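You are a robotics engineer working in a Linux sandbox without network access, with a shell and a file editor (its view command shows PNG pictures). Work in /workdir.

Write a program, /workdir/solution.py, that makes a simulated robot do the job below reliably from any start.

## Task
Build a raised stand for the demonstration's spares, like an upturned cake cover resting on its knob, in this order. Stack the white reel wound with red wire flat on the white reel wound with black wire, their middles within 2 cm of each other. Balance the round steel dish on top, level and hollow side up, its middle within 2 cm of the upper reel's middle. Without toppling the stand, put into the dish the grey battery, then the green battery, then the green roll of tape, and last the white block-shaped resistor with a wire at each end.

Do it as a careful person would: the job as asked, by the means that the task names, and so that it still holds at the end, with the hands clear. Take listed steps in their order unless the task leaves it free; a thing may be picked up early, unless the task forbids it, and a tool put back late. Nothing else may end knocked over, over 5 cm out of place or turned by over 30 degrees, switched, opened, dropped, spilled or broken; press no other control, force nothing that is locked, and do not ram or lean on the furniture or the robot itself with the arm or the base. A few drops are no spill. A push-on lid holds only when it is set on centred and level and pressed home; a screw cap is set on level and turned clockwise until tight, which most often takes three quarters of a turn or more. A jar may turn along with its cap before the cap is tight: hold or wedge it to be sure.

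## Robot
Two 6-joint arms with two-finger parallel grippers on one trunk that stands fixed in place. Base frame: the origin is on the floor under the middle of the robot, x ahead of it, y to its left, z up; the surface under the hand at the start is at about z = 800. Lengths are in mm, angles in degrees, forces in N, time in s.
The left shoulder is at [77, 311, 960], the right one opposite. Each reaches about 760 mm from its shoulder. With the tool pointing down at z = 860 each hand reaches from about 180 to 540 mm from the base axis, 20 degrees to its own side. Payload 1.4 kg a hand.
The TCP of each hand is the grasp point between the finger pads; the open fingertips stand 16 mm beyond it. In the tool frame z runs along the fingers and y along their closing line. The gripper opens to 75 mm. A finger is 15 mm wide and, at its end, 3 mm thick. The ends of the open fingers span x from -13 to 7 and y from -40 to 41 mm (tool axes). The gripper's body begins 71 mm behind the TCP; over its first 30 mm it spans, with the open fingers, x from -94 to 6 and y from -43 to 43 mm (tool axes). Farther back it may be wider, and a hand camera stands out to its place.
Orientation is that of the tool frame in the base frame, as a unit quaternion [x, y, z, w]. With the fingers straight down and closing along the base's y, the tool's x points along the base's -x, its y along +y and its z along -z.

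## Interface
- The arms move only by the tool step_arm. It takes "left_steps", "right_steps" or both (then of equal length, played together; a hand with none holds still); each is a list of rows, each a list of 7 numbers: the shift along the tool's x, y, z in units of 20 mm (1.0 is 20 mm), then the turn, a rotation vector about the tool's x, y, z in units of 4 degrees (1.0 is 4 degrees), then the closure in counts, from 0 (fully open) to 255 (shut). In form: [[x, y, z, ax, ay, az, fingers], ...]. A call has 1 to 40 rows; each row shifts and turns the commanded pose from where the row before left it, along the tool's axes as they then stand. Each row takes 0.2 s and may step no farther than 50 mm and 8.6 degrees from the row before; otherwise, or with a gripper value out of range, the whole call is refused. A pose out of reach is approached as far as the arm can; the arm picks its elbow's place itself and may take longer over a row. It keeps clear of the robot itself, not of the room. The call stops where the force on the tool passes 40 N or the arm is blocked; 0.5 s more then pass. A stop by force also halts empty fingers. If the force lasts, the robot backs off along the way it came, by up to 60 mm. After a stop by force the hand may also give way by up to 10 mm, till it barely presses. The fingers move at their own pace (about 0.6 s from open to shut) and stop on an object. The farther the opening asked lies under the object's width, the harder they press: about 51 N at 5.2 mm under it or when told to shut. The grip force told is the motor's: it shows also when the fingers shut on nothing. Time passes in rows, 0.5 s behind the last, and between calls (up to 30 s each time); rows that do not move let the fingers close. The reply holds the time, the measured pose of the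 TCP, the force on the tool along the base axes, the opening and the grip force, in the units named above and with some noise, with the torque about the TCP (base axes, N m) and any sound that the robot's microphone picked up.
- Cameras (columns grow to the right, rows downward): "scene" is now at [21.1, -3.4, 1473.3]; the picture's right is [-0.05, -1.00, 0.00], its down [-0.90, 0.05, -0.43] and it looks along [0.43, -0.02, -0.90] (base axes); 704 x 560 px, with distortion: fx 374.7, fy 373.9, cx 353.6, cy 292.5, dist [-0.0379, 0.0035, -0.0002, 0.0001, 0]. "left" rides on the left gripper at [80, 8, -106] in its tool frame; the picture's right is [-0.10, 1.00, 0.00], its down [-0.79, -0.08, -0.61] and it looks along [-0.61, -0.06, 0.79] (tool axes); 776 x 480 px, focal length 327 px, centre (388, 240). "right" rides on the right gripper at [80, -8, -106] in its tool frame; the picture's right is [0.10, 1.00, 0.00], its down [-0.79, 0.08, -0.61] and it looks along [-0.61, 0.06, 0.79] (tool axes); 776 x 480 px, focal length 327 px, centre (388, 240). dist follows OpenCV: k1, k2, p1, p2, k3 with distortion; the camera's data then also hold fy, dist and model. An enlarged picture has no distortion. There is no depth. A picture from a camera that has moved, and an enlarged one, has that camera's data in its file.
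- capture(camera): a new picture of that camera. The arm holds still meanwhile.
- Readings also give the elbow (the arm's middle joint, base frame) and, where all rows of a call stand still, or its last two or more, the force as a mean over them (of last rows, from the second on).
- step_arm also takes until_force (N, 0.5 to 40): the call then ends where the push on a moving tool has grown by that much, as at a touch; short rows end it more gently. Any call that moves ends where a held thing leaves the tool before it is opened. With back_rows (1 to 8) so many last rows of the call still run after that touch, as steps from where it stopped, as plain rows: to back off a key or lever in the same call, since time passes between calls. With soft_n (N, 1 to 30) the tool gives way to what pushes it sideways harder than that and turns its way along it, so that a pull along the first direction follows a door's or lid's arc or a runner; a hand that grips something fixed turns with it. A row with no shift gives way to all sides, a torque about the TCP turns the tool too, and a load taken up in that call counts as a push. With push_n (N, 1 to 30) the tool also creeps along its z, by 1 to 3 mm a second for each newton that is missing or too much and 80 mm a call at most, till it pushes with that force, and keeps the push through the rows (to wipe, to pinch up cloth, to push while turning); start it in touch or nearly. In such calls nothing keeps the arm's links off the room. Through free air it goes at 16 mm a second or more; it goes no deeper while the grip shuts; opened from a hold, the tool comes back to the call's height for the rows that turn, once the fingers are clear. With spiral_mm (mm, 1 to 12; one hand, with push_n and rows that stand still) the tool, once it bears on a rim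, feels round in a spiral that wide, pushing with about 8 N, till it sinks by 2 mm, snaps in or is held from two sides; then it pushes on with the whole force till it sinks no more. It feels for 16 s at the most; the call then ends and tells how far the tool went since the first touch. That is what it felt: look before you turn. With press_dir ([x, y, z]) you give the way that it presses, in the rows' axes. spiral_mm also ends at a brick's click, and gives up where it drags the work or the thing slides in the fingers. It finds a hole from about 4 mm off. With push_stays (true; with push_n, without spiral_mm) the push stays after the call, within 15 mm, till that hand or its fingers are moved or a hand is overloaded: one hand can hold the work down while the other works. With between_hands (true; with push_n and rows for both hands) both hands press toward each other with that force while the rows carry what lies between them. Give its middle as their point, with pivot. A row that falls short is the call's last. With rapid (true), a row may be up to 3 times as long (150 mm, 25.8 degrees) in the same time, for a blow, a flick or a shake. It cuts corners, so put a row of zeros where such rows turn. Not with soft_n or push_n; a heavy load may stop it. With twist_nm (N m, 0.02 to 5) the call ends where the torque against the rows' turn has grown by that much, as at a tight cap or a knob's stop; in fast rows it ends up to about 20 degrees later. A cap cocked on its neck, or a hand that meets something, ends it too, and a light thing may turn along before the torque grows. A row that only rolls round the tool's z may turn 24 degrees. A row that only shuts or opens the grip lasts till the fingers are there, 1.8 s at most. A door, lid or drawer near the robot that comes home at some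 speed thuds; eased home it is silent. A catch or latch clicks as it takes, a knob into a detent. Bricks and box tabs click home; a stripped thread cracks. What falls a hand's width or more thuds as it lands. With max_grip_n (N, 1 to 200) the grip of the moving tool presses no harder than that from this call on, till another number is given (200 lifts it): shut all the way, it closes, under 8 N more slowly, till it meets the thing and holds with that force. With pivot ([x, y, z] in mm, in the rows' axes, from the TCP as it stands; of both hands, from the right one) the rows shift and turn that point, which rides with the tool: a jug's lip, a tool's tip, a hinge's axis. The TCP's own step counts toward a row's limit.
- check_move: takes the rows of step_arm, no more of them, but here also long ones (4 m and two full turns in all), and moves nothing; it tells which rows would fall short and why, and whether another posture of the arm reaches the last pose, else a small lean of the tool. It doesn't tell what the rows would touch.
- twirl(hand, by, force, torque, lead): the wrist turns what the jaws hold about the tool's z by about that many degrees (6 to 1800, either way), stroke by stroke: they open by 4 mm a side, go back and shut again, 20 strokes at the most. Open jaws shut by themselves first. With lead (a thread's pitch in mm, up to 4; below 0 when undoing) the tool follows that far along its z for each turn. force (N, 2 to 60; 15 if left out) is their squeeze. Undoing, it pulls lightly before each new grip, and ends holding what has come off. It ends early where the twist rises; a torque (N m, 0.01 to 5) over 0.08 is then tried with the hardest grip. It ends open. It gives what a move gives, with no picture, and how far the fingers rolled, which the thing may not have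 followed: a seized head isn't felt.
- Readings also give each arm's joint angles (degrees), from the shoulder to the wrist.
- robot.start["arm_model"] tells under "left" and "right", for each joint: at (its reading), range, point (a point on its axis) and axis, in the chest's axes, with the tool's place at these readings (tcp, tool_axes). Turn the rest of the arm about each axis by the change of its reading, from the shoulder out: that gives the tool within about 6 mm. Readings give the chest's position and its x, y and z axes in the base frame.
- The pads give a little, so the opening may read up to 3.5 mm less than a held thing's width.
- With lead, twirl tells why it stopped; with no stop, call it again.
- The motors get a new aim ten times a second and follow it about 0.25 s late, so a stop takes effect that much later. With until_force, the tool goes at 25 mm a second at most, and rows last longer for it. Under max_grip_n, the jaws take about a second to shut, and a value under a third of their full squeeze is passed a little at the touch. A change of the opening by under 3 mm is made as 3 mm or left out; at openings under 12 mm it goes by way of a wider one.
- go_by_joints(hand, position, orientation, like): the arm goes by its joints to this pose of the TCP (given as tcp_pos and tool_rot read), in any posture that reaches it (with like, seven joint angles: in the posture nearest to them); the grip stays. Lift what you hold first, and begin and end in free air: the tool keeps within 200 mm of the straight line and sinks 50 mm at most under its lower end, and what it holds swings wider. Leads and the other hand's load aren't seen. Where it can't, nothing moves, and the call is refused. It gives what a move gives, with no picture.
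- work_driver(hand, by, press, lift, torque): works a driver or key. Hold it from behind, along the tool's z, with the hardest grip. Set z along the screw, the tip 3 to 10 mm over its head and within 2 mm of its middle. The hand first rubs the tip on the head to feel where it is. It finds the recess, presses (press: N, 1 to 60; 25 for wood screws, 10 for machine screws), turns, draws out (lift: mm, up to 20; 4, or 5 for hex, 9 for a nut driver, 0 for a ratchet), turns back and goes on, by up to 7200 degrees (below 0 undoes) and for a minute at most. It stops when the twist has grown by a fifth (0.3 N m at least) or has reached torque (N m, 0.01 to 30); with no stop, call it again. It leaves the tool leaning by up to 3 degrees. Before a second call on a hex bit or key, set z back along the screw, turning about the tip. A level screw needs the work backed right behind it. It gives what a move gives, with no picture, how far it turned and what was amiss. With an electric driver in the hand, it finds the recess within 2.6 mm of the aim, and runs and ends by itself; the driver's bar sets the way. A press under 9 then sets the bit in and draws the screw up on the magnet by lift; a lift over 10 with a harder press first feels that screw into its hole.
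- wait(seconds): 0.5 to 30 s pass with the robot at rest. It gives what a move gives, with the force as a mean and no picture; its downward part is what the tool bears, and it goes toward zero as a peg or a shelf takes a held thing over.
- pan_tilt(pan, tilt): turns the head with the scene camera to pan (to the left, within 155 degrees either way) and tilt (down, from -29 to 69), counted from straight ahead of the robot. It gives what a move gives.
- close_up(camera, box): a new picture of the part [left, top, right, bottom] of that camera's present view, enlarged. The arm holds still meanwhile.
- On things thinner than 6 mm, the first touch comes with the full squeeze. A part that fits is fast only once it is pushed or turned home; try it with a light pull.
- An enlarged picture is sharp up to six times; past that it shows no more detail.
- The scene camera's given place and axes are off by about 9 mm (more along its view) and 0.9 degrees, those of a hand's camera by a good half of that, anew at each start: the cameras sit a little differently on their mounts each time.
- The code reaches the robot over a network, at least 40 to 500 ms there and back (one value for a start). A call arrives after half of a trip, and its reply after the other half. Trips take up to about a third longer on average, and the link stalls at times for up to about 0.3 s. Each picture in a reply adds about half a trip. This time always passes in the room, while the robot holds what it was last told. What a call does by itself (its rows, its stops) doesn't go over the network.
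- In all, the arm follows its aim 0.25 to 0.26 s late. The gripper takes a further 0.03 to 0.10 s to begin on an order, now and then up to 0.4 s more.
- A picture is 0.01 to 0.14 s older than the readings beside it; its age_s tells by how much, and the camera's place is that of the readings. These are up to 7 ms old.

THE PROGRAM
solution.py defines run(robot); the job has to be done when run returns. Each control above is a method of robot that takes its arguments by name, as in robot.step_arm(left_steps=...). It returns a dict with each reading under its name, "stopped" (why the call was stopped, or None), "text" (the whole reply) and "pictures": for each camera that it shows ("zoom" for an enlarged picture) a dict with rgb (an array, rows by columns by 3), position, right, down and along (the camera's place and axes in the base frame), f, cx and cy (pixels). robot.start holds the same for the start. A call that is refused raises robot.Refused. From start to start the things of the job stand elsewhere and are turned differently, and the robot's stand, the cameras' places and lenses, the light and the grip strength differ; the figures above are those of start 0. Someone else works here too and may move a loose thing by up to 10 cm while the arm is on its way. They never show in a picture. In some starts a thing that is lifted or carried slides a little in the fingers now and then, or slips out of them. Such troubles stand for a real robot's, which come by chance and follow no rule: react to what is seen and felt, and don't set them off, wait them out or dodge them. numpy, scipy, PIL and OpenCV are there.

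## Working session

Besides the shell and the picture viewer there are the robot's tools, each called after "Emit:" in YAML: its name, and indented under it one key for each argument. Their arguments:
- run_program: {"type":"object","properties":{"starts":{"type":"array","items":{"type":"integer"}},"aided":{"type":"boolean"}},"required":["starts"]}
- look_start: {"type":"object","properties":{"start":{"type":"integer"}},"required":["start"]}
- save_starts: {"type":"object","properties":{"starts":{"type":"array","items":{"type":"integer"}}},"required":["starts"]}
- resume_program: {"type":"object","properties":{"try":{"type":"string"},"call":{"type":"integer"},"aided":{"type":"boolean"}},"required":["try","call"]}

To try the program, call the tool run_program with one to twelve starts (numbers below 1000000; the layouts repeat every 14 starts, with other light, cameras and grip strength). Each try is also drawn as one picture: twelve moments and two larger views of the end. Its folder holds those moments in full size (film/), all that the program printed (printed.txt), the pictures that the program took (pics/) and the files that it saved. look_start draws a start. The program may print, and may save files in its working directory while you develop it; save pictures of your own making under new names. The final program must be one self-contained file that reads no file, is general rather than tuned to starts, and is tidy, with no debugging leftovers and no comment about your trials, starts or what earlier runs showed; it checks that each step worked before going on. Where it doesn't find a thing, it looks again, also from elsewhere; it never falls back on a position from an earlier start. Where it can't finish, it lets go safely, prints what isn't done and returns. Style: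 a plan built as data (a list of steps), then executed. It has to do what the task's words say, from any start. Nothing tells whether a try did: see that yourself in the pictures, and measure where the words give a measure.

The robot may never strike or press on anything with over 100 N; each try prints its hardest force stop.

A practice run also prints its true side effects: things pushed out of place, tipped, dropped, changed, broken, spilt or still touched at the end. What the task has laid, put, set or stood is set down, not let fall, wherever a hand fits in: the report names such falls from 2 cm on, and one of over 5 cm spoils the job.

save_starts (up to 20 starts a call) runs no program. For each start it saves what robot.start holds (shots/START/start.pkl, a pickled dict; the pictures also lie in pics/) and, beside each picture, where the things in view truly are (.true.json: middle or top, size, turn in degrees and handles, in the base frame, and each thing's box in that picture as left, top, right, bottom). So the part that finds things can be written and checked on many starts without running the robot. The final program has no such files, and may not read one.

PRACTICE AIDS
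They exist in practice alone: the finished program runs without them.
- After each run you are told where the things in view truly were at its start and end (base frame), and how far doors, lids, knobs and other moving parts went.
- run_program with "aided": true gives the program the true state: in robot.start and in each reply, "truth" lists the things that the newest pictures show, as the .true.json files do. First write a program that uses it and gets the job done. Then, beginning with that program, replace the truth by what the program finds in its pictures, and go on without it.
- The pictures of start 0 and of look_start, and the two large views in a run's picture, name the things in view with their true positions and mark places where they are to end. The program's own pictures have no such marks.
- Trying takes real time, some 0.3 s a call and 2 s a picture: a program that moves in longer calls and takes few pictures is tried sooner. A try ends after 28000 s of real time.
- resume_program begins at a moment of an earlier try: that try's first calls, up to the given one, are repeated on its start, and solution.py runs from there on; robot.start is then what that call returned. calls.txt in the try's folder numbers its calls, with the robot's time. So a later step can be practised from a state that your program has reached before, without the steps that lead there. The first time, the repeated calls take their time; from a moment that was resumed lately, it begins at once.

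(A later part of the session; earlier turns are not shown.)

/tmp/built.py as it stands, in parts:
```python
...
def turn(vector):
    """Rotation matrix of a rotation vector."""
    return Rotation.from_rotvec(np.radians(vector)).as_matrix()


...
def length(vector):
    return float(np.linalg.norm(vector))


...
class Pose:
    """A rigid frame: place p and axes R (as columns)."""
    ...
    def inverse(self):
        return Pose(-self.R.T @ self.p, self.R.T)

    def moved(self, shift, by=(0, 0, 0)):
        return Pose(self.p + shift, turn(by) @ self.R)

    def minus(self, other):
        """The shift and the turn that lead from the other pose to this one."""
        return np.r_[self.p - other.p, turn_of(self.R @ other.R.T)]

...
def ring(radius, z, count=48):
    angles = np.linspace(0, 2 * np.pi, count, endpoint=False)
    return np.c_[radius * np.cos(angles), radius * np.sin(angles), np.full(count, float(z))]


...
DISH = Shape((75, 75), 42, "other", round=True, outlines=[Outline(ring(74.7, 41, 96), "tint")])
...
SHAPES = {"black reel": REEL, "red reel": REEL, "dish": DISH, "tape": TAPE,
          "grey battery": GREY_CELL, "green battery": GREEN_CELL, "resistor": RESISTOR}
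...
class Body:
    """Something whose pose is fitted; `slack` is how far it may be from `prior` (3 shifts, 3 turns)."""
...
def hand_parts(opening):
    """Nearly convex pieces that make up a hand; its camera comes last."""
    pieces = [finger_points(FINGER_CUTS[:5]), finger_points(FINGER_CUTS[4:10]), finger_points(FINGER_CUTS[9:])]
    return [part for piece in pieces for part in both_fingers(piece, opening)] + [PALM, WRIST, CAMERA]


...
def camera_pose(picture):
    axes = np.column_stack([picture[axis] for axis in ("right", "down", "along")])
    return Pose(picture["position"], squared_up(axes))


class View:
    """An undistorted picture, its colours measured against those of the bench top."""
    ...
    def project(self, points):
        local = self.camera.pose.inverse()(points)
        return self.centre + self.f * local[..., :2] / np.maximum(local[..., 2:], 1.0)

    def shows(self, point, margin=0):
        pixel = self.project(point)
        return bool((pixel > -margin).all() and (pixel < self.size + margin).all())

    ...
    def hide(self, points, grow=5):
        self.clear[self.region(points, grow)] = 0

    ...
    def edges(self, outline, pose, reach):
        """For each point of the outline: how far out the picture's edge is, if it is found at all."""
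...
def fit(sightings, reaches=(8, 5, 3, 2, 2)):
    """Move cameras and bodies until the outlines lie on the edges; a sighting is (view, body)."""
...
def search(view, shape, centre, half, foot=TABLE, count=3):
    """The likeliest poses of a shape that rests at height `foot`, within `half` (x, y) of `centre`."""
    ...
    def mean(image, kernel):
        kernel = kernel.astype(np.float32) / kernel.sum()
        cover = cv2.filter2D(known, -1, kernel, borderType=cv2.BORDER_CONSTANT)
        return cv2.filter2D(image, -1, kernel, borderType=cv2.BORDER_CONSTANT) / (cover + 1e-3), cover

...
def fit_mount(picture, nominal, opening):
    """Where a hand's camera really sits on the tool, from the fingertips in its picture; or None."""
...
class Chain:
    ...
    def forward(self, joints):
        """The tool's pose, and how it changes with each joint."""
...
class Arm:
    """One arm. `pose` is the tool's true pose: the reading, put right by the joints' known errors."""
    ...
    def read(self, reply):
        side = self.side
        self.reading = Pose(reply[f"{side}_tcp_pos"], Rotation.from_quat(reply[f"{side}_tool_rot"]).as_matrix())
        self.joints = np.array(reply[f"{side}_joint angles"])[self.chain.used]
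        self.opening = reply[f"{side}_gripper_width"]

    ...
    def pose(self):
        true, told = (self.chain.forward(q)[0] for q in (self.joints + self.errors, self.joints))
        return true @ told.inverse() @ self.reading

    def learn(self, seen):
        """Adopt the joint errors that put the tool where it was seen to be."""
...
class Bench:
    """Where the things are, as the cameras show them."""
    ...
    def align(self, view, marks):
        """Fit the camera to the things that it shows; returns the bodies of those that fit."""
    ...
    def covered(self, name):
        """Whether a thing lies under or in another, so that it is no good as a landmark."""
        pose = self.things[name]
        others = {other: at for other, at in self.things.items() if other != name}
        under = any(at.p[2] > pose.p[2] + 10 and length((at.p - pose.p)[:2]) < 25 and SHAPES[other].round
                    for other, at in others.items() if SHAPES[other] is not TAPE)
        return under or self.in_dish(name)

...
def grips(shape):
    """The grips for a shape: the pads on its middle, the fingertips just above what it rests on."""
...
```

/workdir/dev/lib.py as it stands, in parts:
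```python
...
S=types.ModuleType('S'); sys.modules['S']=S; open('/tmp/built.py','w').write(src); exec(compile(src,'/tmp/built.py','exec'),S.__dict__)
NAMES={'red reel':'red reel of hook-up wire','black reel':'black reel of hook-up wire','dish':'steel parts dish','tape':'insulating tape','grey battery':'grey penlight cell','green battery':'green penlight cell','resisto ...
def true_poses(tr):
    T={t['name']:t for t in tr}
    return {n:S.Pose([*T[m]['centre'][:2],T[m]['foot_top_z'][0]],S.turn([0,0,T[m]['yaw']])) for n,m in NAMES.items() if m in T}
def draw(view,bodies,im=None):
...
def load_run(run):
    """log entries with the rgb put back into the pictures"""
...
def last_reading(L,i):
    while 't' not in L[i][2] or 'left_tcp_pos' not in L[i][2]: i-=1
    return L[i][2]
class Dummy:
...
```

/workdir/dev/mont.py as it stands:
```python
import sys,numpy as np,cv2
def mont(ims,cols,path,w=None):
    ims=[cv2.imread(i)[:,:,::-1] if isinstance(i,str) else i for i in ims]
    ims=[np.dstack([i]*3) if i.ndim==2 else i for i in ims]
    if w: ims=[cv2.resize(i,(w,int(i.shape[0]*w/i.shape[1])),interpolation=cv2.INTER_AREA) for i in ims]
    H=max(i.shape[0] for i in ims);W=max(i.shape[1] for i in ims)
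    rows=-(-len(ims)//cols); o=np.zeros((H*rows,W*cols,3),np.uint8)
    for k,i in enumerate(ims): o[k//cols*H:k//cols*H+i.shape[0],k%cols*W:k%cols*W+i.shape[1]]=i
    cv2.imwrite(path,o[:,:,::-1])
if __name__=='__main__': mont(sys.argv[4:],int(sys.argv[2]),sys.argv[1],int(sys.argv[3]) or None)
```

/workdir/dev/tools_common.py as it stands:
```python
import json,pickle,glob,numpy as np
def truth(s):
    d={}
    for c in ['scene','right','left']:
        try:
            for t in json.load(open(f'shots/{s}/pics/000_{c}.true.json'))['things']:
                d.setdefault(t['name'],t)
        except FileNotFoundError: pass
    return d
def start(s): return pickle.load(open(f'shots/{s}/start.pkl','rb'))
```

View /tmp/m.png

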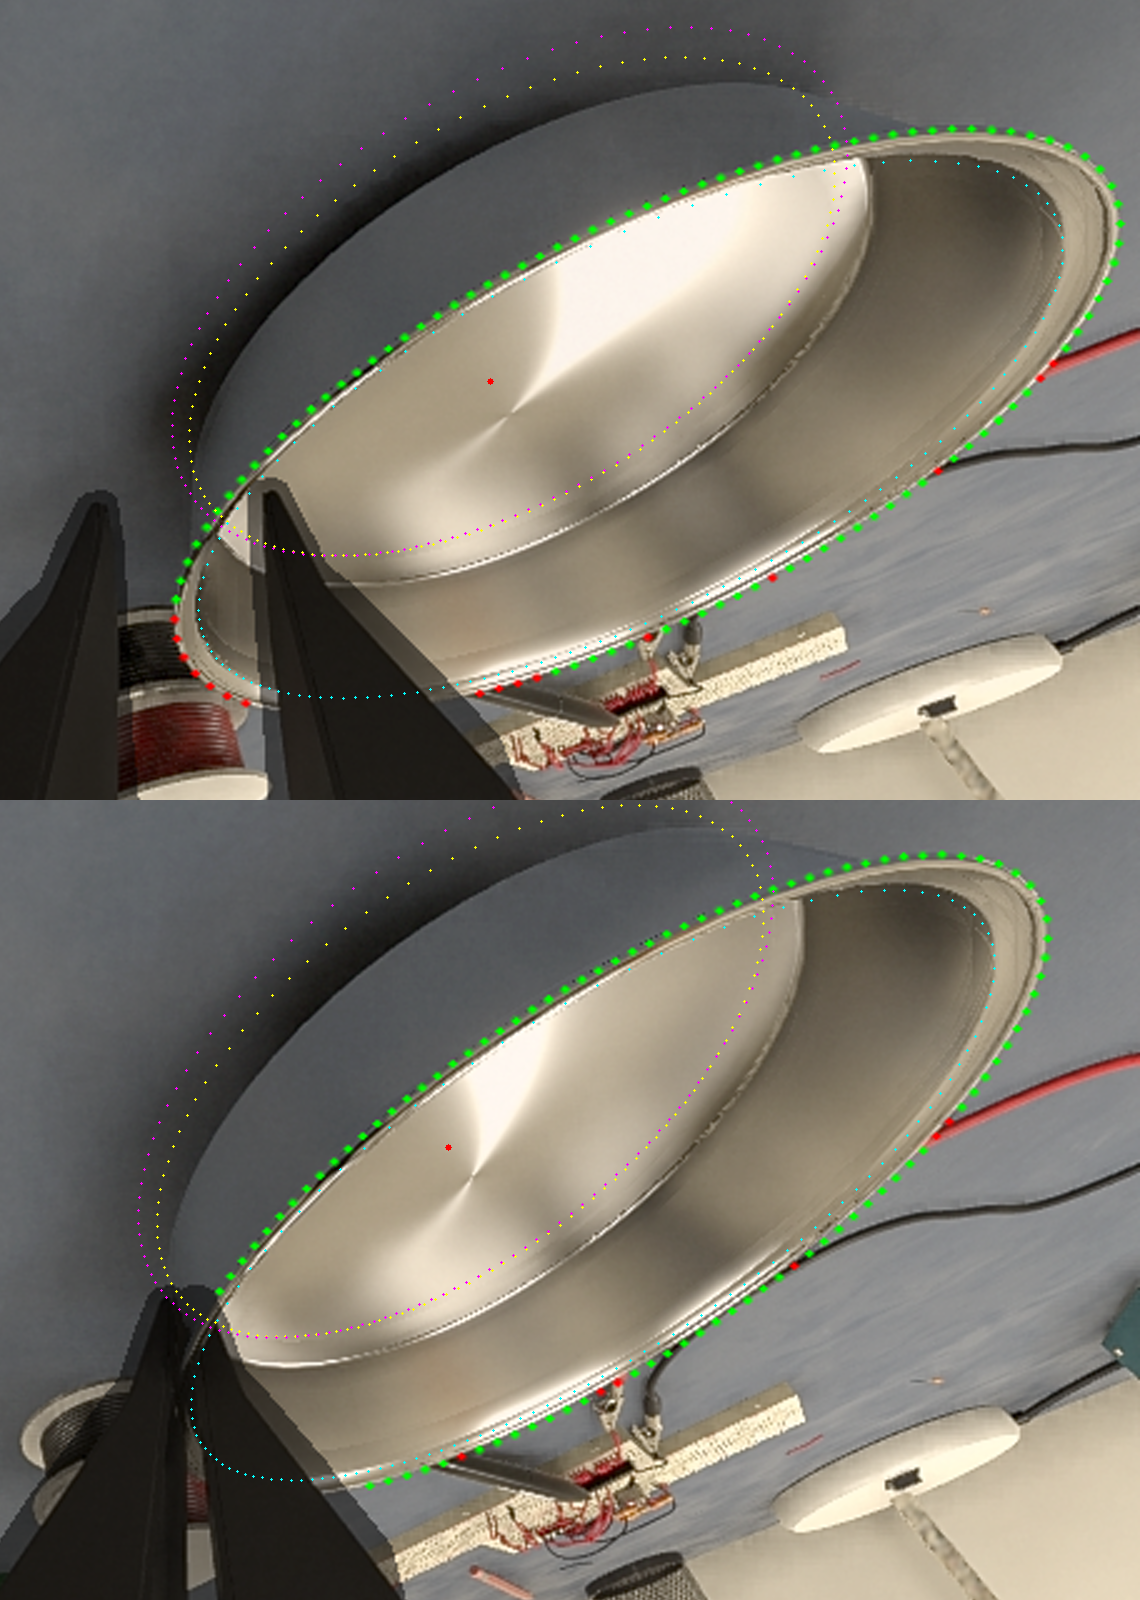

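```bash
cd /workdir && cat > /tmp/a.py <<'E'
from lib import *
from tools_common import *
L=load_run('runs/007_start0')
st=start(0)
arm=S.Arm(Dummy(st),'left')
arm.read(last_reading(L,18)); mount=S.fit_mount(L[18][2]['pictures']['left'],arm.mount,arm.opening)
ims=[]
for i in (48,51,75):
    pic=list(L[i][2]['pictures'].values())[0]; arm.read(last_reading(L,i)); print(pic['file'])
    if i<60:
        v=S.View(pic,S.Body(mount))
        for part in S.hand_parts(arm.opening)[:6]: v.hide(part,4)
        gr=[g for g in S.grips(S.DISH)][3]
        best=None
        for a in range(-16,17,4):
            p=S.Pose(R=S.turn((a,0,0)))@gr.tool.inverse()
            b=S.Body(p,(10,10,10,10,10,10),S.DISH.outlines)
            S.fit([(v,b)],(24,16,10,6,4,3,2))
            if best is None or b.match>best.match: best=b
        b=best; sc=2.5; crop=(50,850,800,1940)
    else:
        v=S.View(pic,S.Body(S.camera_pose(pic))); b=S.Body(S.Pose((455,5,848)),(10,10,10,3,3,0),S.DISH.outlines); S.fit([(v,b)],(24,16,10,6,4,3,2)); print(b.pose.p,b.pose.tilt); sc=2; crop=(150,1100,250,1300)
    im=draw(v,[]); im=cv2.resize(im,None,fx=sc,fy=sc,interpolation=cv2.INTER_CUBIC)
    for r,z,c in ((64,10.5,(255,255,0)),(69,35,(0,255,255)),(65.5,9,(255,0,255))):
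        for q in v.project(b.pose(S.ring(r,z,120))): cv2.circle(im,(int((q[0]+.5)*sc),int((q[1]+.5)*sc)),1,c,-1)
    for z in (8,10,12):
        q=v.project(b.pose([0,0,z]));cv2.circle(im,(int((q[0]+.5)*sc),int((q[1]+.5)*sc)),1,(255,0,0),-1)
    ims.append(im[crop[0]:crop[1],crop[2]:crop[3]])
mont([ims[0],ims[2]],1,'/tmp/m.png')
E
./py /tmp/a.py; cd runs/007_start0/pics;  python3 ../../../dev/mont.py /tmp/m2.png 3 640 149_right.png 153_right.png 160_right.png 200_right.png 242_right.png 147_zoom.png
```

```text
runs/007_start0/pics/058_left.png
runs/007_start0/pics/061_left.png
runs/007_start0/pics/091_zoom.png
[446.14   3.95 859.31] 0.5440021669744259
```

View /tmp/m.png

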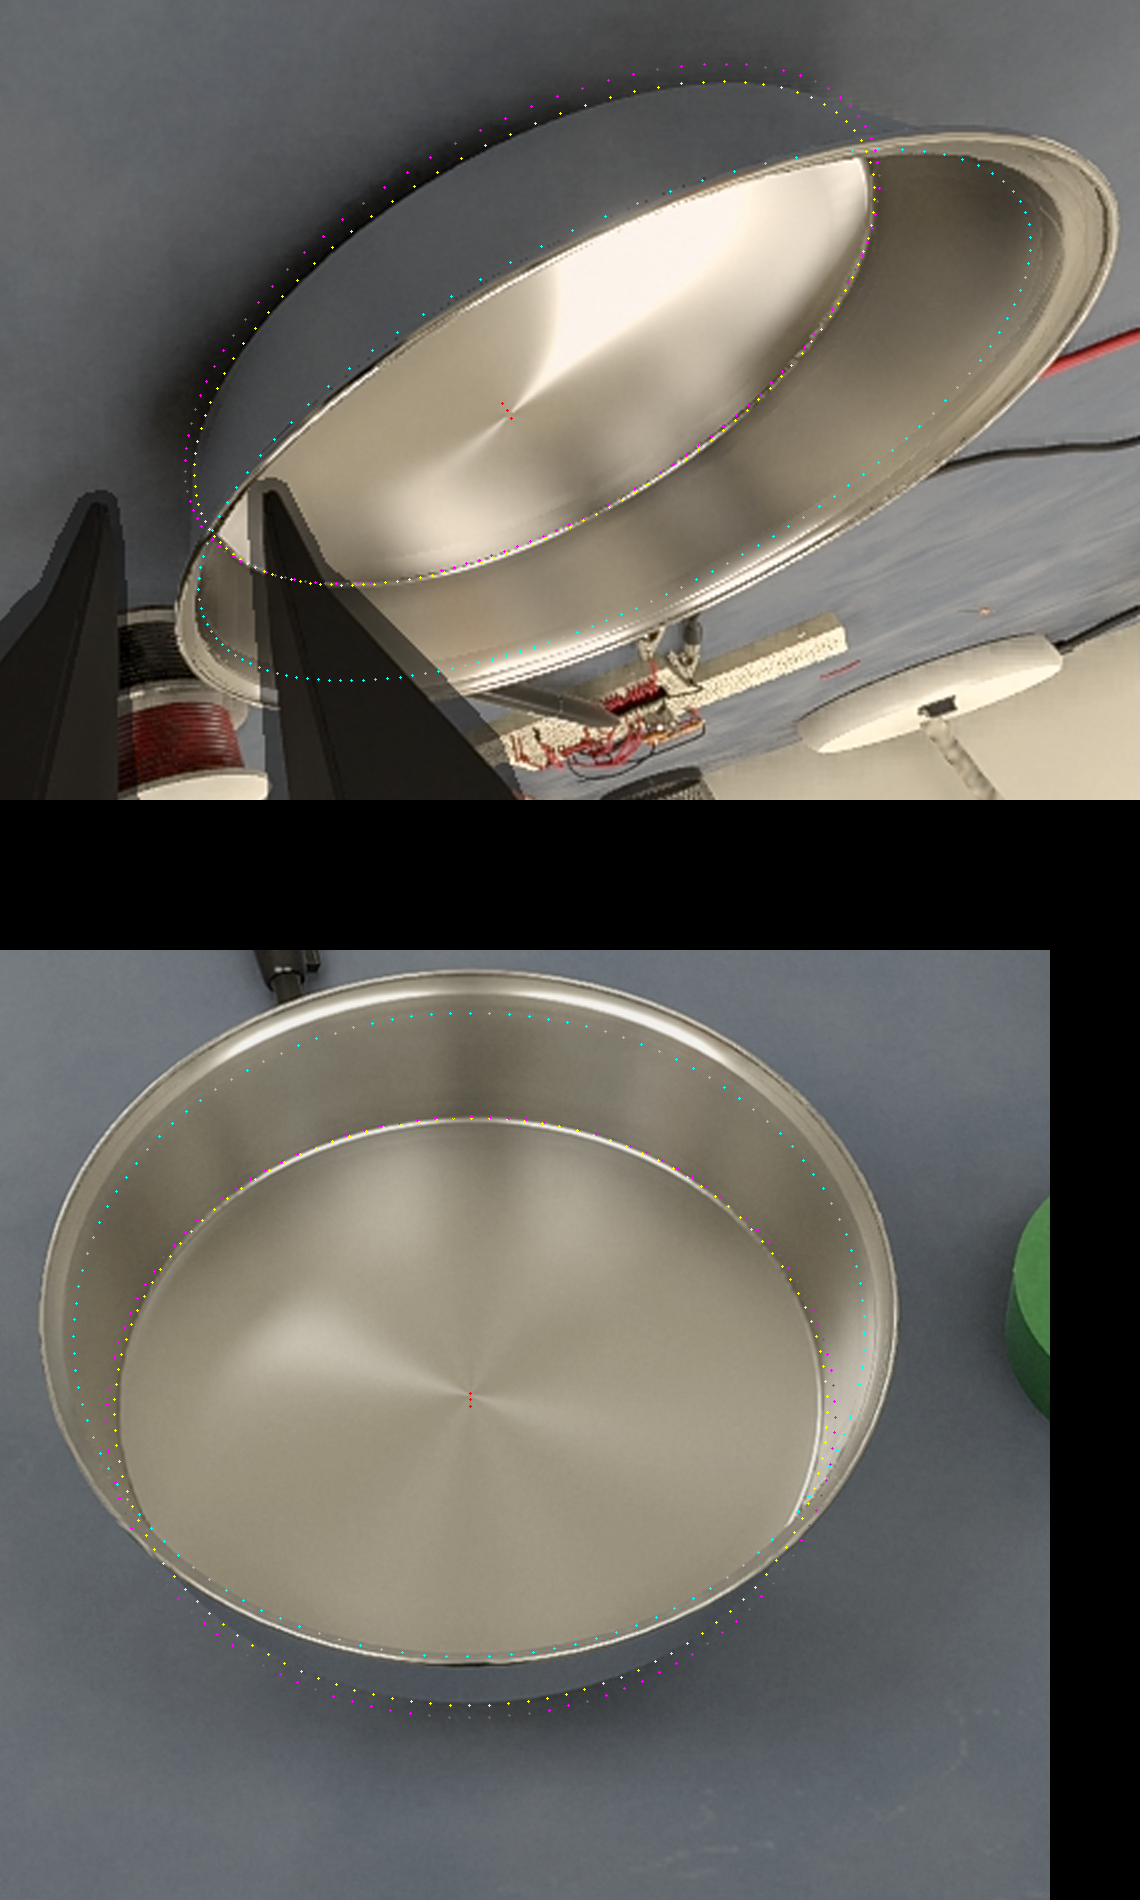

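View /tmp/m2.png

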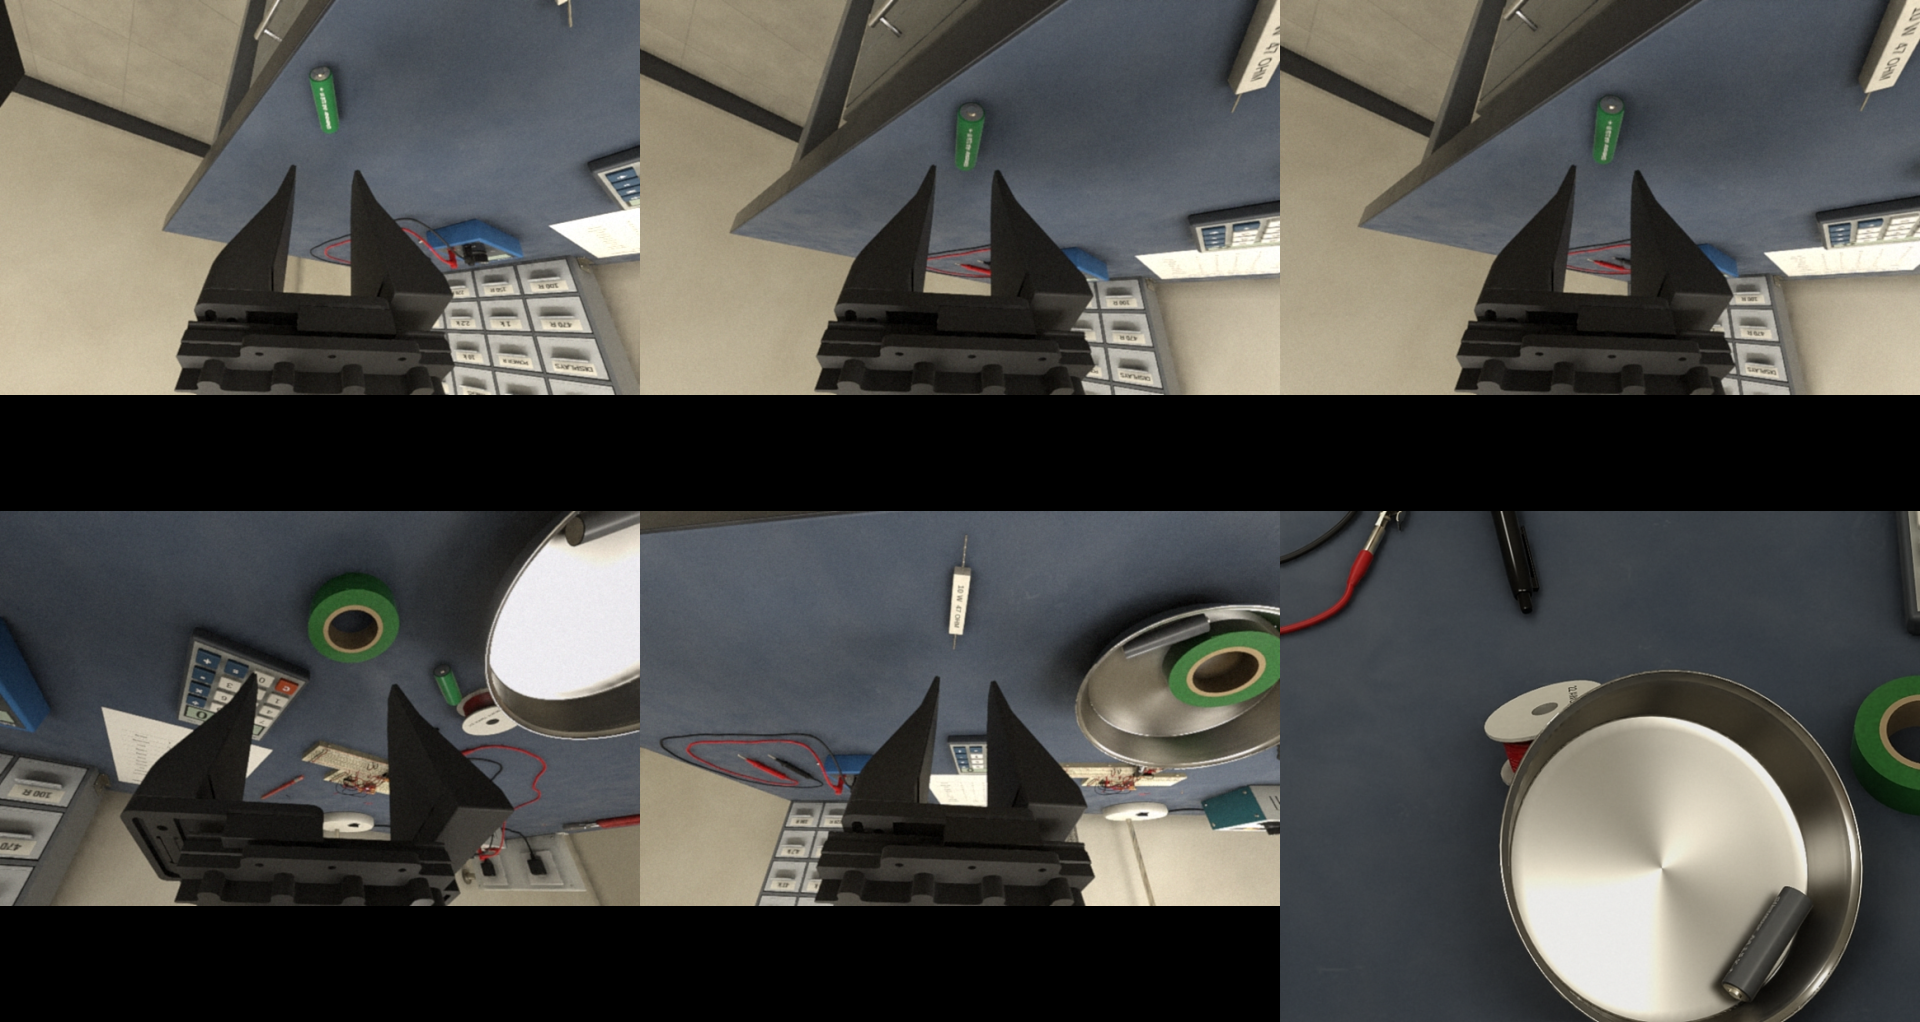

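```bash
cd /workdir && cat > /tmp/b.py <<'E'
from lib import *
from tools_common import *
import sys
from scipy.optimize import least_squares
run=sys.argv[1]; s=int(run.split('start')[1])
L=load_run(run); st=start(s)
data={}
for side in ('left','right'):
    arm=S.Arm(Dummy(st),side); mount=None; D=[]
    for i,(c,a,r) in enumerate(L):
        if c=='capture' and a['camera']==side:
            arm.read(last_reading(L,i)); pic=r['pictures'][side]
            if mount is None: mount=S.fit_mount(pic,arm.mount,arm.opening); arm.mount=mount
            T={t['name']:t for t in r['truth']}
            poses={n:p for n,p in true_poses(r['truth']).items() if (T[NAMES[n]]['tilt']==0 or 'battery' in n) and min(abs(p.p[2]-z) for z in (800,824,848))<.6}
            bench=S.Bench.__new__(S.Bench); bench.things=poses
            tool=arm.pose
            v=S.View(pic,S.Body(tool@mount))
            for part in S.hand_parts(arm.opening)[:6]: v.hide(tool(part),4)
            for n,p in true_poses(r['truth']).items():
                if n not in poses: v.hide(p(S.SHAPES[n].hull*[1.1,1.1,1.3]),8)
            tw=4 if not D else 1
            v.camera.slack=(10,)*3+(tw,)*3
            marks={}
            for name,pose in poses.items():
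                if v.shows(pose.p,60) and S.length(pose.p-v.camera.pose.p)<450 and not bench.covered(name):
                    w=12+12*tw
                    g=[g for sc,g in S.search(v,S.SHAPES[name],pose.p[:2],(w,w),pose.p[2]) if sc>.45]
                    if g: marks[name]=min(g,key=lambda g:S.length(g.p-pose.p))
            bodies=bench.align(v,marks)
            bodies={n:b for n,b in bodies.items() if b.slack[0]<2}
            if not bodies: continue
            arm.learn(v.camera.pose@mount.inverse())
            obs=[]
            for n,b in bodies.items():
                for k,o in enumerate(b.outlines):
                    pts,e,nr,vis,hit=v.edges(o,b.pose,2); m=vis&hit
                    obs.append((n,k,b.pose.inverse()(pts[m]),e[m],nr[m],poses[n]))
            D.append(dict(i=i+1,q=arm.joints.copy(),reading=arm.reading,obs=obs,f=v.f,c=v.centre,open=arm.opening))
    data[side]=(arm.chain,mount,arm.errors,D)
    print(side,len(D),arm.errors)
pickle.dump(data,open('/tmp/obs.pkl','wb'))
E
./py /tmp/b.py runs/007_start0
cat > /tmp/c.py <<'E'
from lib import *
from scipy.optimize import least_squares
data=pickle.load(open('/tmp/obs.pkl','rb'))
for side,(chain,mount,e0,D) in data.items():
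    keys=sorted({(n,tuple(p.p)) for d in D for n,k,_,_,_,p in d['obs']}); sw=sorted({(n,k) for d in D for n,k,*_ in d['obs']})
    def tq(q):
        J=chain.forward(q)[1]; return J[2]/8   # gravity torque of a tool load
    def tool(x,d,comp):
        e=x[:6]+(x[12:18]*tq(d['q']) if comp else 0)
        return chain.forward(d['q']+e)[0]@chain.forward(d['q'])[0].inverse()@d['reading']
    def res1(x,d,comp,extra=np.zeros(6)):
        cam=tool(x,d,comp).moved(extra[:3],extra[3:])@mount.moved(x[6:9],x[9:12]); out=[]
        for n,k,loc,edge,nr,p in d['obs']:
            j=18+3*keys.index((n,tuple(p.p))); pp=p.moved([*x[j:j+2],0],[0,0,x[j+2]])
            l=cam.inverse()(pp(loc)); px=d['c']+d['f']*l[:,:2]/l[:,2:]
            out.append(((edge-px)*nr).sum(1)-x[18+3*len(keys)+sw.index((n,k))])
        return np.concatenate(out)
    for comp in (0,1):
        sig=np.r_[[5]*6,[1]*3,[.6]*3,[3]*6,[.3,.3,.3]*len(keys),[1]*len(sw)]
        r=least_squares(lambda x:np.concatenate([res1(x,d,comp)/2 for d in D]+[x/sig]),np.r_[e0,np.zeros(len(sig)-6)],loss='soft_l1')
        x=r.x; print(side,comp,'cost',r.cost,'e',x[:6],'mount',x[6:12],'comp',x[12:18]); print({k:round(v,2) for k,v in zip(sw,x[-len(sw):])})
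        for d in D:
            r1=least_squares(lambda e:np.r_[res1(x,d,comp,e),e/[3,3,3,1,1,1]],np.zeros(6),loss='soft_l1')
            if comp: print(d['i'],f"rms {np.sqrt(np.mean(res1(x,d,comp)**2)):.2f}",r1.x,sorted({o[0] for o in d['obs']}))
E
./py /tmp/c.py
```

```text
left 12 [ 1.24  0.32 -0.23 -0.2   2.17  0.14]
right 21 [ 0.58 -1.55  3.29 -3.54  1.08  0.95]
left 0 cost 178.13413013769485 e [ 0.35  1.41 -1.3   1.58  1.86  0.8 ] mount [ 1.46 -0.65 -3.26 -0.03 -1.82  0.95] comp [ 0. -0. -0.  0.  0. -0.]
{('black reel', 0): np.float64(0.28), ('black reel', 1): np.float64(-0.23), ('dish', 0): np.float64(2.44), ('red reel', 0): np.float64(0.19), ('red reel', 1): np.float64(-0.18), ('resistor', 0): np.float64(0.96), ('tape', 0): np.float64(-0.16), ('tape', 1): np.float64(0.16)}
left 1 cost 151.0155926849872 e [ 0.02 -1.24  0.19  0.69  1.89  1.68] mount [ 0.52 -0.75  0.63 -0.08 -0.86  2.28] comp [-0.   -1.31  0.6  -1.89 -3.39  3.67]
{('black reel', 0): np.float64(0.34), ('black reel', 1): np.float64(-0.23), ('dish', 0): np.float64(2.25), ('red reel', 0): np.float64(0.31), ('red reel', 1): np.float64(-0.16), ('resistor', 0): np.float64(0.92), ('tape', 0): np.float64(-0.1), ('tape', 1): np.float64(0.2)}
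19 rms 0.51 [ 1.57  0.5   0.69 -0.05  0.65  0.03] ['black reel', 'dish', 'red reel', 'tape']
21 rms 1.12 [ 0.16  0.22  0.74 -0.36  0.44 -0.6 ] ['dish', 'red reel']
24 rms 1.10 [-0.46  0.2   0.48 -0.53  0.29 -0.78] ['dish', 'red reel']
27 rms 1.07 [-0.28  0.17  0.3  -0.52 -0.21 -0.26] ['dish', 'red reel']
31 rms 3.18 [-0.53 -0.09 -1.74 -0.45 -0.25 -0.05] ['dish']
33 rms 0.52 [-0.24 -1.25 -0.41 -0.03 -0.06  0.07] ['resistor']
36 rms 0.37 [-0.19 -0.92 -0.48  0.   -0.13  0.05] ['resistor']
39 rms 0.42 [ 0.1  -0.37 -0.25 -0.04 -0.17 -0.  ] ['resistor']
43 rms 0.58 [-0.   -0.17  0.13  0.13  0.2   0.11] ['dish', 'red reel', 'resistor']
46 rms 0.87 [-0.4   0.08  0.75 -0.01  0.18  0.07] ['dish', 'red reel', 'resistor']
49 rms 0.96 [ 0.74 -0.03 -0.47 -0.14 -0.02 -0.12] ['dish', 'red reel', 'resistor']
52 rms 0.97 [-0.29  0.62  0.    0.11 -0.02 -0.06] ['resistor']
right 0 cost 417.67676359534096 e [-0.08  0.29  0.13 -1.82  0.06  1.79] mount [ 3.46  0.22 -5.81  0.49 -0.16 -1.42] comp [-0.  0.  0. -0. -0. -0.]
{('dish', 0): np.float64(1.49), ('green battery', 0): np.float64(0.28), ('grey battery', 0): np.float64(0.09), ('red reel', 0): np.float64(0.49), ('red reel', 1): np.float64(-0.38), ('resistor', 0): np.float64(0.51), ('tape', 0): np.float64(-0.18), ('tape', 1): np.float64(0.48)}
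right 1 cost 300.3440094120772 e [ 0.11 -4.66  2.05 -2.14  0.35  1.45] mount [ 3.6   0.32  2.93  0.4   0.01 -0.95] comp [-0.   -2.93  0.23  0.74 -5.99 -0.09]
{('dish', 0): np.float64(2.59), ('green battery', 0): np.float64(0.2), ('grey battery', 0): np.float64(-0.05), ('red reel', 0): np.float64(0.39), ('red reel', 1): np.float64(-0.39), ('resistor', 0): np.float64(0.61), ('tape', 0): np.float64(-0.41), ('tape', 1): np.float64(0.42)}
78 rms 0.96 [ 1.9  -0.31 -2.16  0.43  0.33 -0.07] ['dish', 'resistor']
80 rms 1.52 [ 0.06  4.68 -3.29  0.49  0.37  0.95] ['grey battery', 'resistor', 'tape']
83 rms 1.04 [-0.27  0.06 -1.25  0.42 -0.03  0.35] ['grey battery', 'resistor']
86 rms 0.60 [-0.22 -0.56 -0.32  0.72 -0.28 -0.02] ['grey battery', 'resistor']
93 rms 1.05 [ 0.29 -1.98  2.26  0.53 -0.86 -0.18] ['grey battery', 'resistor']
101 rms 0.40 [ 0.77  0.92 -0.12 -0.03  0.03  0.38] ['resistor']
103 rms 0.61 [-0.3   0.08 -0.3   0.24 -0.28 -0.36] ['dish', 'tape']
106 rms 0.77 [-0.1   0.1  -0.43  0.05 -0.05 -0.29] ['dish', 'tape']
113 rms 1.43 [-0.37 -0.21  0.87 -0.21 -0.08 -0.08] ['tape']
125 rms 1.75 [-1.91  0.67 -2.47 -1.98 -1.47  0.59] ['green battery']
128 rms 1.21 [-0.21  0.65  0.39 -0.37 -0.66 -0.11] ['green battery', 'resistor']
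131 rms 3.38 [-0.76  2.91 -3.47 -0.47  0.53  0.42] ['green battery', 'resistor']
134 rms 0.58 [-0.13  0.37  0.42 -0.35 -0.27 -0.19] ['green battery', 'resistor']
138 rms 3.26 [-1.06  0.05  1.25 -1.06  0.26 -0.43] ['green battery', 'resistor']
146 rms 0.80 [-2.78 -0.31  1.32  0.11  0.04 -0.3 ] ['resistor']
170 rms 0.50 [ 0.43  0.07  0.35  0.01  0.4  -0.11] ['green battery', 'red reel', 'tape']
173 rms 0.44 [ 0.08  0.01  0.5  -0.39  0.33 -0.18] ['tape']
177 rms 0.38 [-0.19 -0.2   0.32 -0.27  0.31 -0.17] ['tape']
208 rms 0.69 [ 0.96 -0.73 -1.79  0.35 -0.29  0.55] ['resistor']
211 rms 1.86 [ 0.98 -0.23 -2.3   1.21 -0.76  0.72] ['resistor']
219 rms 0.95 [-1.46 -0.82  0.23  0.1  -0.   -0.05] ['red reel']
```

```bash
cd /workdir && cat > /tmp/a.py <<'E'
import pickle,numpy as np
from lib import *
L=pickle.load(open('runs/007_start0/log.pkl','rb'))
for i in list(range(84,102))+list(range(132,146)):
    k,a,r=L[i-1]
    if k!='step_arm': continue
    T={t['name']:t for t in r.get('truth') or []}
    s='right'
    o=f"{i} {r.get(s+'_tcp_pos')} F{r.get(s+'_ft_force')} w{r.get(s+'_gripper_width')} q{r[s+'_joint angles']}"
    n='grey penlight cell' if i<120 else 'green penlight cell'
    if n in T: t=T[n]; o+=f" | {t['centre']} {t['foot_top_z']} tilt {t['tilt']}"
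    print(o)
from tools_common import *
L=load_run('runs/007_start0'); arm=S.Arm(Dummy(start(0)),'right'); m0=arm.mount
for i in (77,79,82,85,92,124,127,130,133,169,172,207,210):
    arm.read(last_reading(L,i)); print(i+1,arm.opening,S.fit_mount(L[i][2]['pictures']['right'],m0,arm.opening).minus(m0))
ims=[cv2.resize(L[i][2]['pictures']['right']['rgb'][120:300,300:500],None,fx=4,fy=4,interpolation=cv2.INTER_CUBIC) for i in (92,100,137,145)]
mont([(255*(i/255.)**.6).astype(np.uint8) for i in ims],2,'/tmp/m.png')
E
./py /tmp/a.py
```

```text
84 [545.1, -268.3, 843.4] F[-0.1, -0.2, 1.3] w32.0 q[2.9, 53.9, 0.0, 55.9, 69.3, 72.8, -87.2] | [545.0, -266.0, 807.0] [800.0, 814.0] tilt 0
85 [542.8, -266.8, 836.7] F[-1.0, -0.7, 0.5] w32.0 q[3.0, 54.0, 0.0, 57.1, 68.3, 72.5, -87.3] | [545.0, -266.0, 807.0] [800.0, 814.0] tilt 0
87 [546.3, -266.8, 818.8] F[1.1, 0.5, 1.5] w32.0 q[3.0, 55.6, 0.0, 58.3, 65.4, 72.5, -87.5] | [545.0, -266.0, 807.0] [800.0, 814.0] tilt 0
88 [545.9, -266.4, 815.9] F[0.2, -1.1, 2.7] w32.0 q[3.0, 55.5, 0.0, 59.3, 64.4, 72.5, -87.5] | [545.0, -266.0, 807.0] [800.0, 814.0] tilt 0
89 [545.9, -266.2, 815.8] F[-4.0, 0.0, 3.6] w32.0 q[3.0, 55.5, 0.0, 59.2, 64.5, 72.4, -88.1] | [545.0, -266.0, 807.0] [800.0, 814.0] tilt 0
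90 [545.7, -266.1, 815.7] F[5.1, -0.7, 6.1] w32.0 q[3.0, 55.3, 0.0, 59.6, 64.2, 72.4, -88.1] | [545.0, -266.0, 807.0] [800.0, 814.0] tilt 0
91 [545.7, -266.0, 815.6] F[-4.1, -1.5, 4.7] w32.0 q[3.1, 55.6, 0.0, 59.0, 64.7, 72.7, -87.7] | [545.0, -266.0, 807.0] [800.0, 814.0] tilt 0
92 [545.6, -265.9, 815.7] F[3.9, -1.7, 6.2] w32.0 q[3.2, 55.5, 0.0, 59.2, 64.5, 72.7, -87.7] | [545.0, -266.0, 807.0] [800.0, 814.0] tilt 0
94 [545.8, -265.6, 815.7] F[1.4, -2.1, 5.5] w32.0 q[3.2, 55.6, 0.0, 59.1, 64.6, 72.7, -87.7] | [545.0, -266.0, 807.0] [800.0, 814.0] tilt 0
95 [545.6, -265.5, 815.7] F[2.3, -2.7, 4.9] w32.0 q[3.2, 55.5, 0.0, 59.1, 64.6, 72.7, -87.5] | [545.0, -266.0, 807.0] [800.0, 814.0] tilt 0
96 [545.6, -265.5, 815.7] F[-1.4, -2.2, 4.2] w32.0 q[3.2, 55.6, 0.0, 59.0, 64.7, 72.7, -87.5] | [545.0, -266.0, 807.0] [800.0, 814.0] tilt 0
97 [545.5, -265.4, 815.7] F[6.2, -2.1, 5.1] w32.0 q[3.2, 55.5, 0.0, 59.2, 64.6, 72.7, -87.4] | [545.0, -266.0, 807.0] [800.0, 814.0] tilt 0
98 [545.3, -265.6, 815.7] F[5.9, -1.7, 6.6] w32.0 q[3.2, 55.1, 0.0, 59.9, 63.9, 72.7, -87.0] | [545.0, -266.0, 807.0] [800.0, 814.0] tilt 0
99 [539.7, -264.9, 815.4] F[0.5, -1.8, 4.8] w13.3 q[3.2, 54.9, 0.0, 60.5, 64.5, 72.5, -86.4] | [540.0, -266.0, 807.0] [797.0, 817.0] tilt 45
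100 [535.7, -265.9, 833.8] F[0.4, 0.0, -3.2] w12.9 q[3.1, 54.9, 0.0, 56.2, 70.4, 72.5, -86.4] | [535.0, -264.0, 824.0] [814.0, 834.0] tilt 43
132 [332.4, -313.0, 848.5] F[2.3, 0.7, 1.1] w32.3 q[3.7, -1.0, 0.0, 137.7, 25.3, 110.8, 44.0] | [335.0, -314.0, 807.0] [800.0, 814.0] tilt 0
133 [331.0, -311.8, 845.2] F[0.0, 0.8, 2.0] w32.3 q[3.7, -0.9, 0.0, 138.3, 24.6, 110.3, 43.7] | [335.0, -314.0, 807.0] [800.0, 814.0] tilt 0
135 [330.3, -310.6, 820.2] F[0.2, 0.0, 1.1] w32.3 q[3.9, 3.2, 0.0, 141.4, 17.7, 110.3, 43.7] | [335.0, -314.0, 807.0] [800.0, 814.0] tilt 0
136 [328.4, -310.8, 816.7] F[-0.3, 0.5, 3.8] w32.3 q[3.8, 3.7, 0.0, 141.8, 17.1, 110.1, 43.7] | [335.0, -314.0, 807.0] [800.0, 814.0] tilt 0
137 [328.6, -310.1, 816.3] F[-0.2, -1.7, 2.4] w32.3 q[4.0, 3.8, 0.0, 141.8, 17.1, 110.1, 43.8] | [335.0, -314.0, 807.0] [800.0, 814.0] tilt 0
139 [327.4, -308.1, 814.3] F[-0.8, -0.6, 1.7] w32.3 q[4.2, 4.2, 0.0, 141.7, 17.1, 109.9, 44.1] | [335.0, -314.0, 807.0] [800.0, 814.0] tilt 0
140 [328.6, -308.5, 814.3] F[1.6, 1.2, 1.0] w32.3 q[4.0, 4.2, 0.0, 141.8, 16.8, 109.7, 44.1] | [335.0, -314.0, 807.0] [800.0, 814.0] tilt 0
141 [328.2, -308.2, 814.2] F[0.3, 0.4, -0.7] w32.3 q[4.1, 4.2, 0.0, 141.7, 16.9, 109.8, 44.1] | [335.0, -314.0, 807.0] [800.0, 814.0] tilt 0
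142 [328.2, -308.2, 814.3] F[0.0, -0.2, -1.2] w32.3 q[4.1, 4.2, 0.0, 141.7, 16.9, 109.8, 44.1] | [335.0, -314.0, 807.0] [800.0, 814.0] tilt 0
143 [328.0, -308.7, 814.3] F[-0.3, 0.4, -1.2] w32.3 q[4.0, 4.2, 0.0, 141.7, 17.0, 109.8, 44.1] | [335.0, -314.0, 807.0] [800.0, 814.0] tilt 0
144 [327.6, -308.3, 815.2] F[-0.1, -0.9, 0.1] w12.9 q[4.1, 4.2, 0.0, 141.4, 17.7, 109.8, 44.0] | [335.0, -314.0, 807.0] [800.0, 814.0] tilt 0
145 [324.6, -309.1, 840.3] F[1.1, -0.1, -1.9] w12.9 q[4.0, -0.2, 0.0, 138.6, 25.3, 109.8, 44.0] | [332.0, -314.0, 832.0] [825.0, 839.0] tilt 0
78 75.1 [ 2.79 -2.96 -6.1  -0.11  0.03  0.18]
80 32.0 [ 2.55 -2.88 -5.55 -0.03  0.    0.06]
83 32.0 [ 2.54 -2.83 -5.47 -0.02 -0.    0.07]
86 32.0 [ 2.57 -2.93 -5.48 -0.05 -0.01  0.08]
93 32.0 [ 2.4  -2.87 -4.97 -0.06  0.    0.11]
125 32.3 [ 2.51 -2.9  -5.3  -0.11 -0.01  0.17]
128 32.3 [ 2.45 -2.84 -5.07 -0.11 -0.01  0.2 ]
131 32.3 [ 2.57 -2.94 -5.36 -0.1  -0.02  0.13]
134 32.3 [ 2.48 -2.86 -5.19 -0.09 -0.01  0.17]
170 74.8 [ 2.55 -2.85 -5.26 -0.07 -0.01  0.16]
173 74.8 [ 2.54 -2.87 -5.58 -0.06 -0.    0.14]
208 28.2 [ 2.53 -2.93 -5.37 -0.07 -0.    0.09]
211 28.2 [ 2.53 -2.9  -5.36 -0.08 -0.01  0.13]
```

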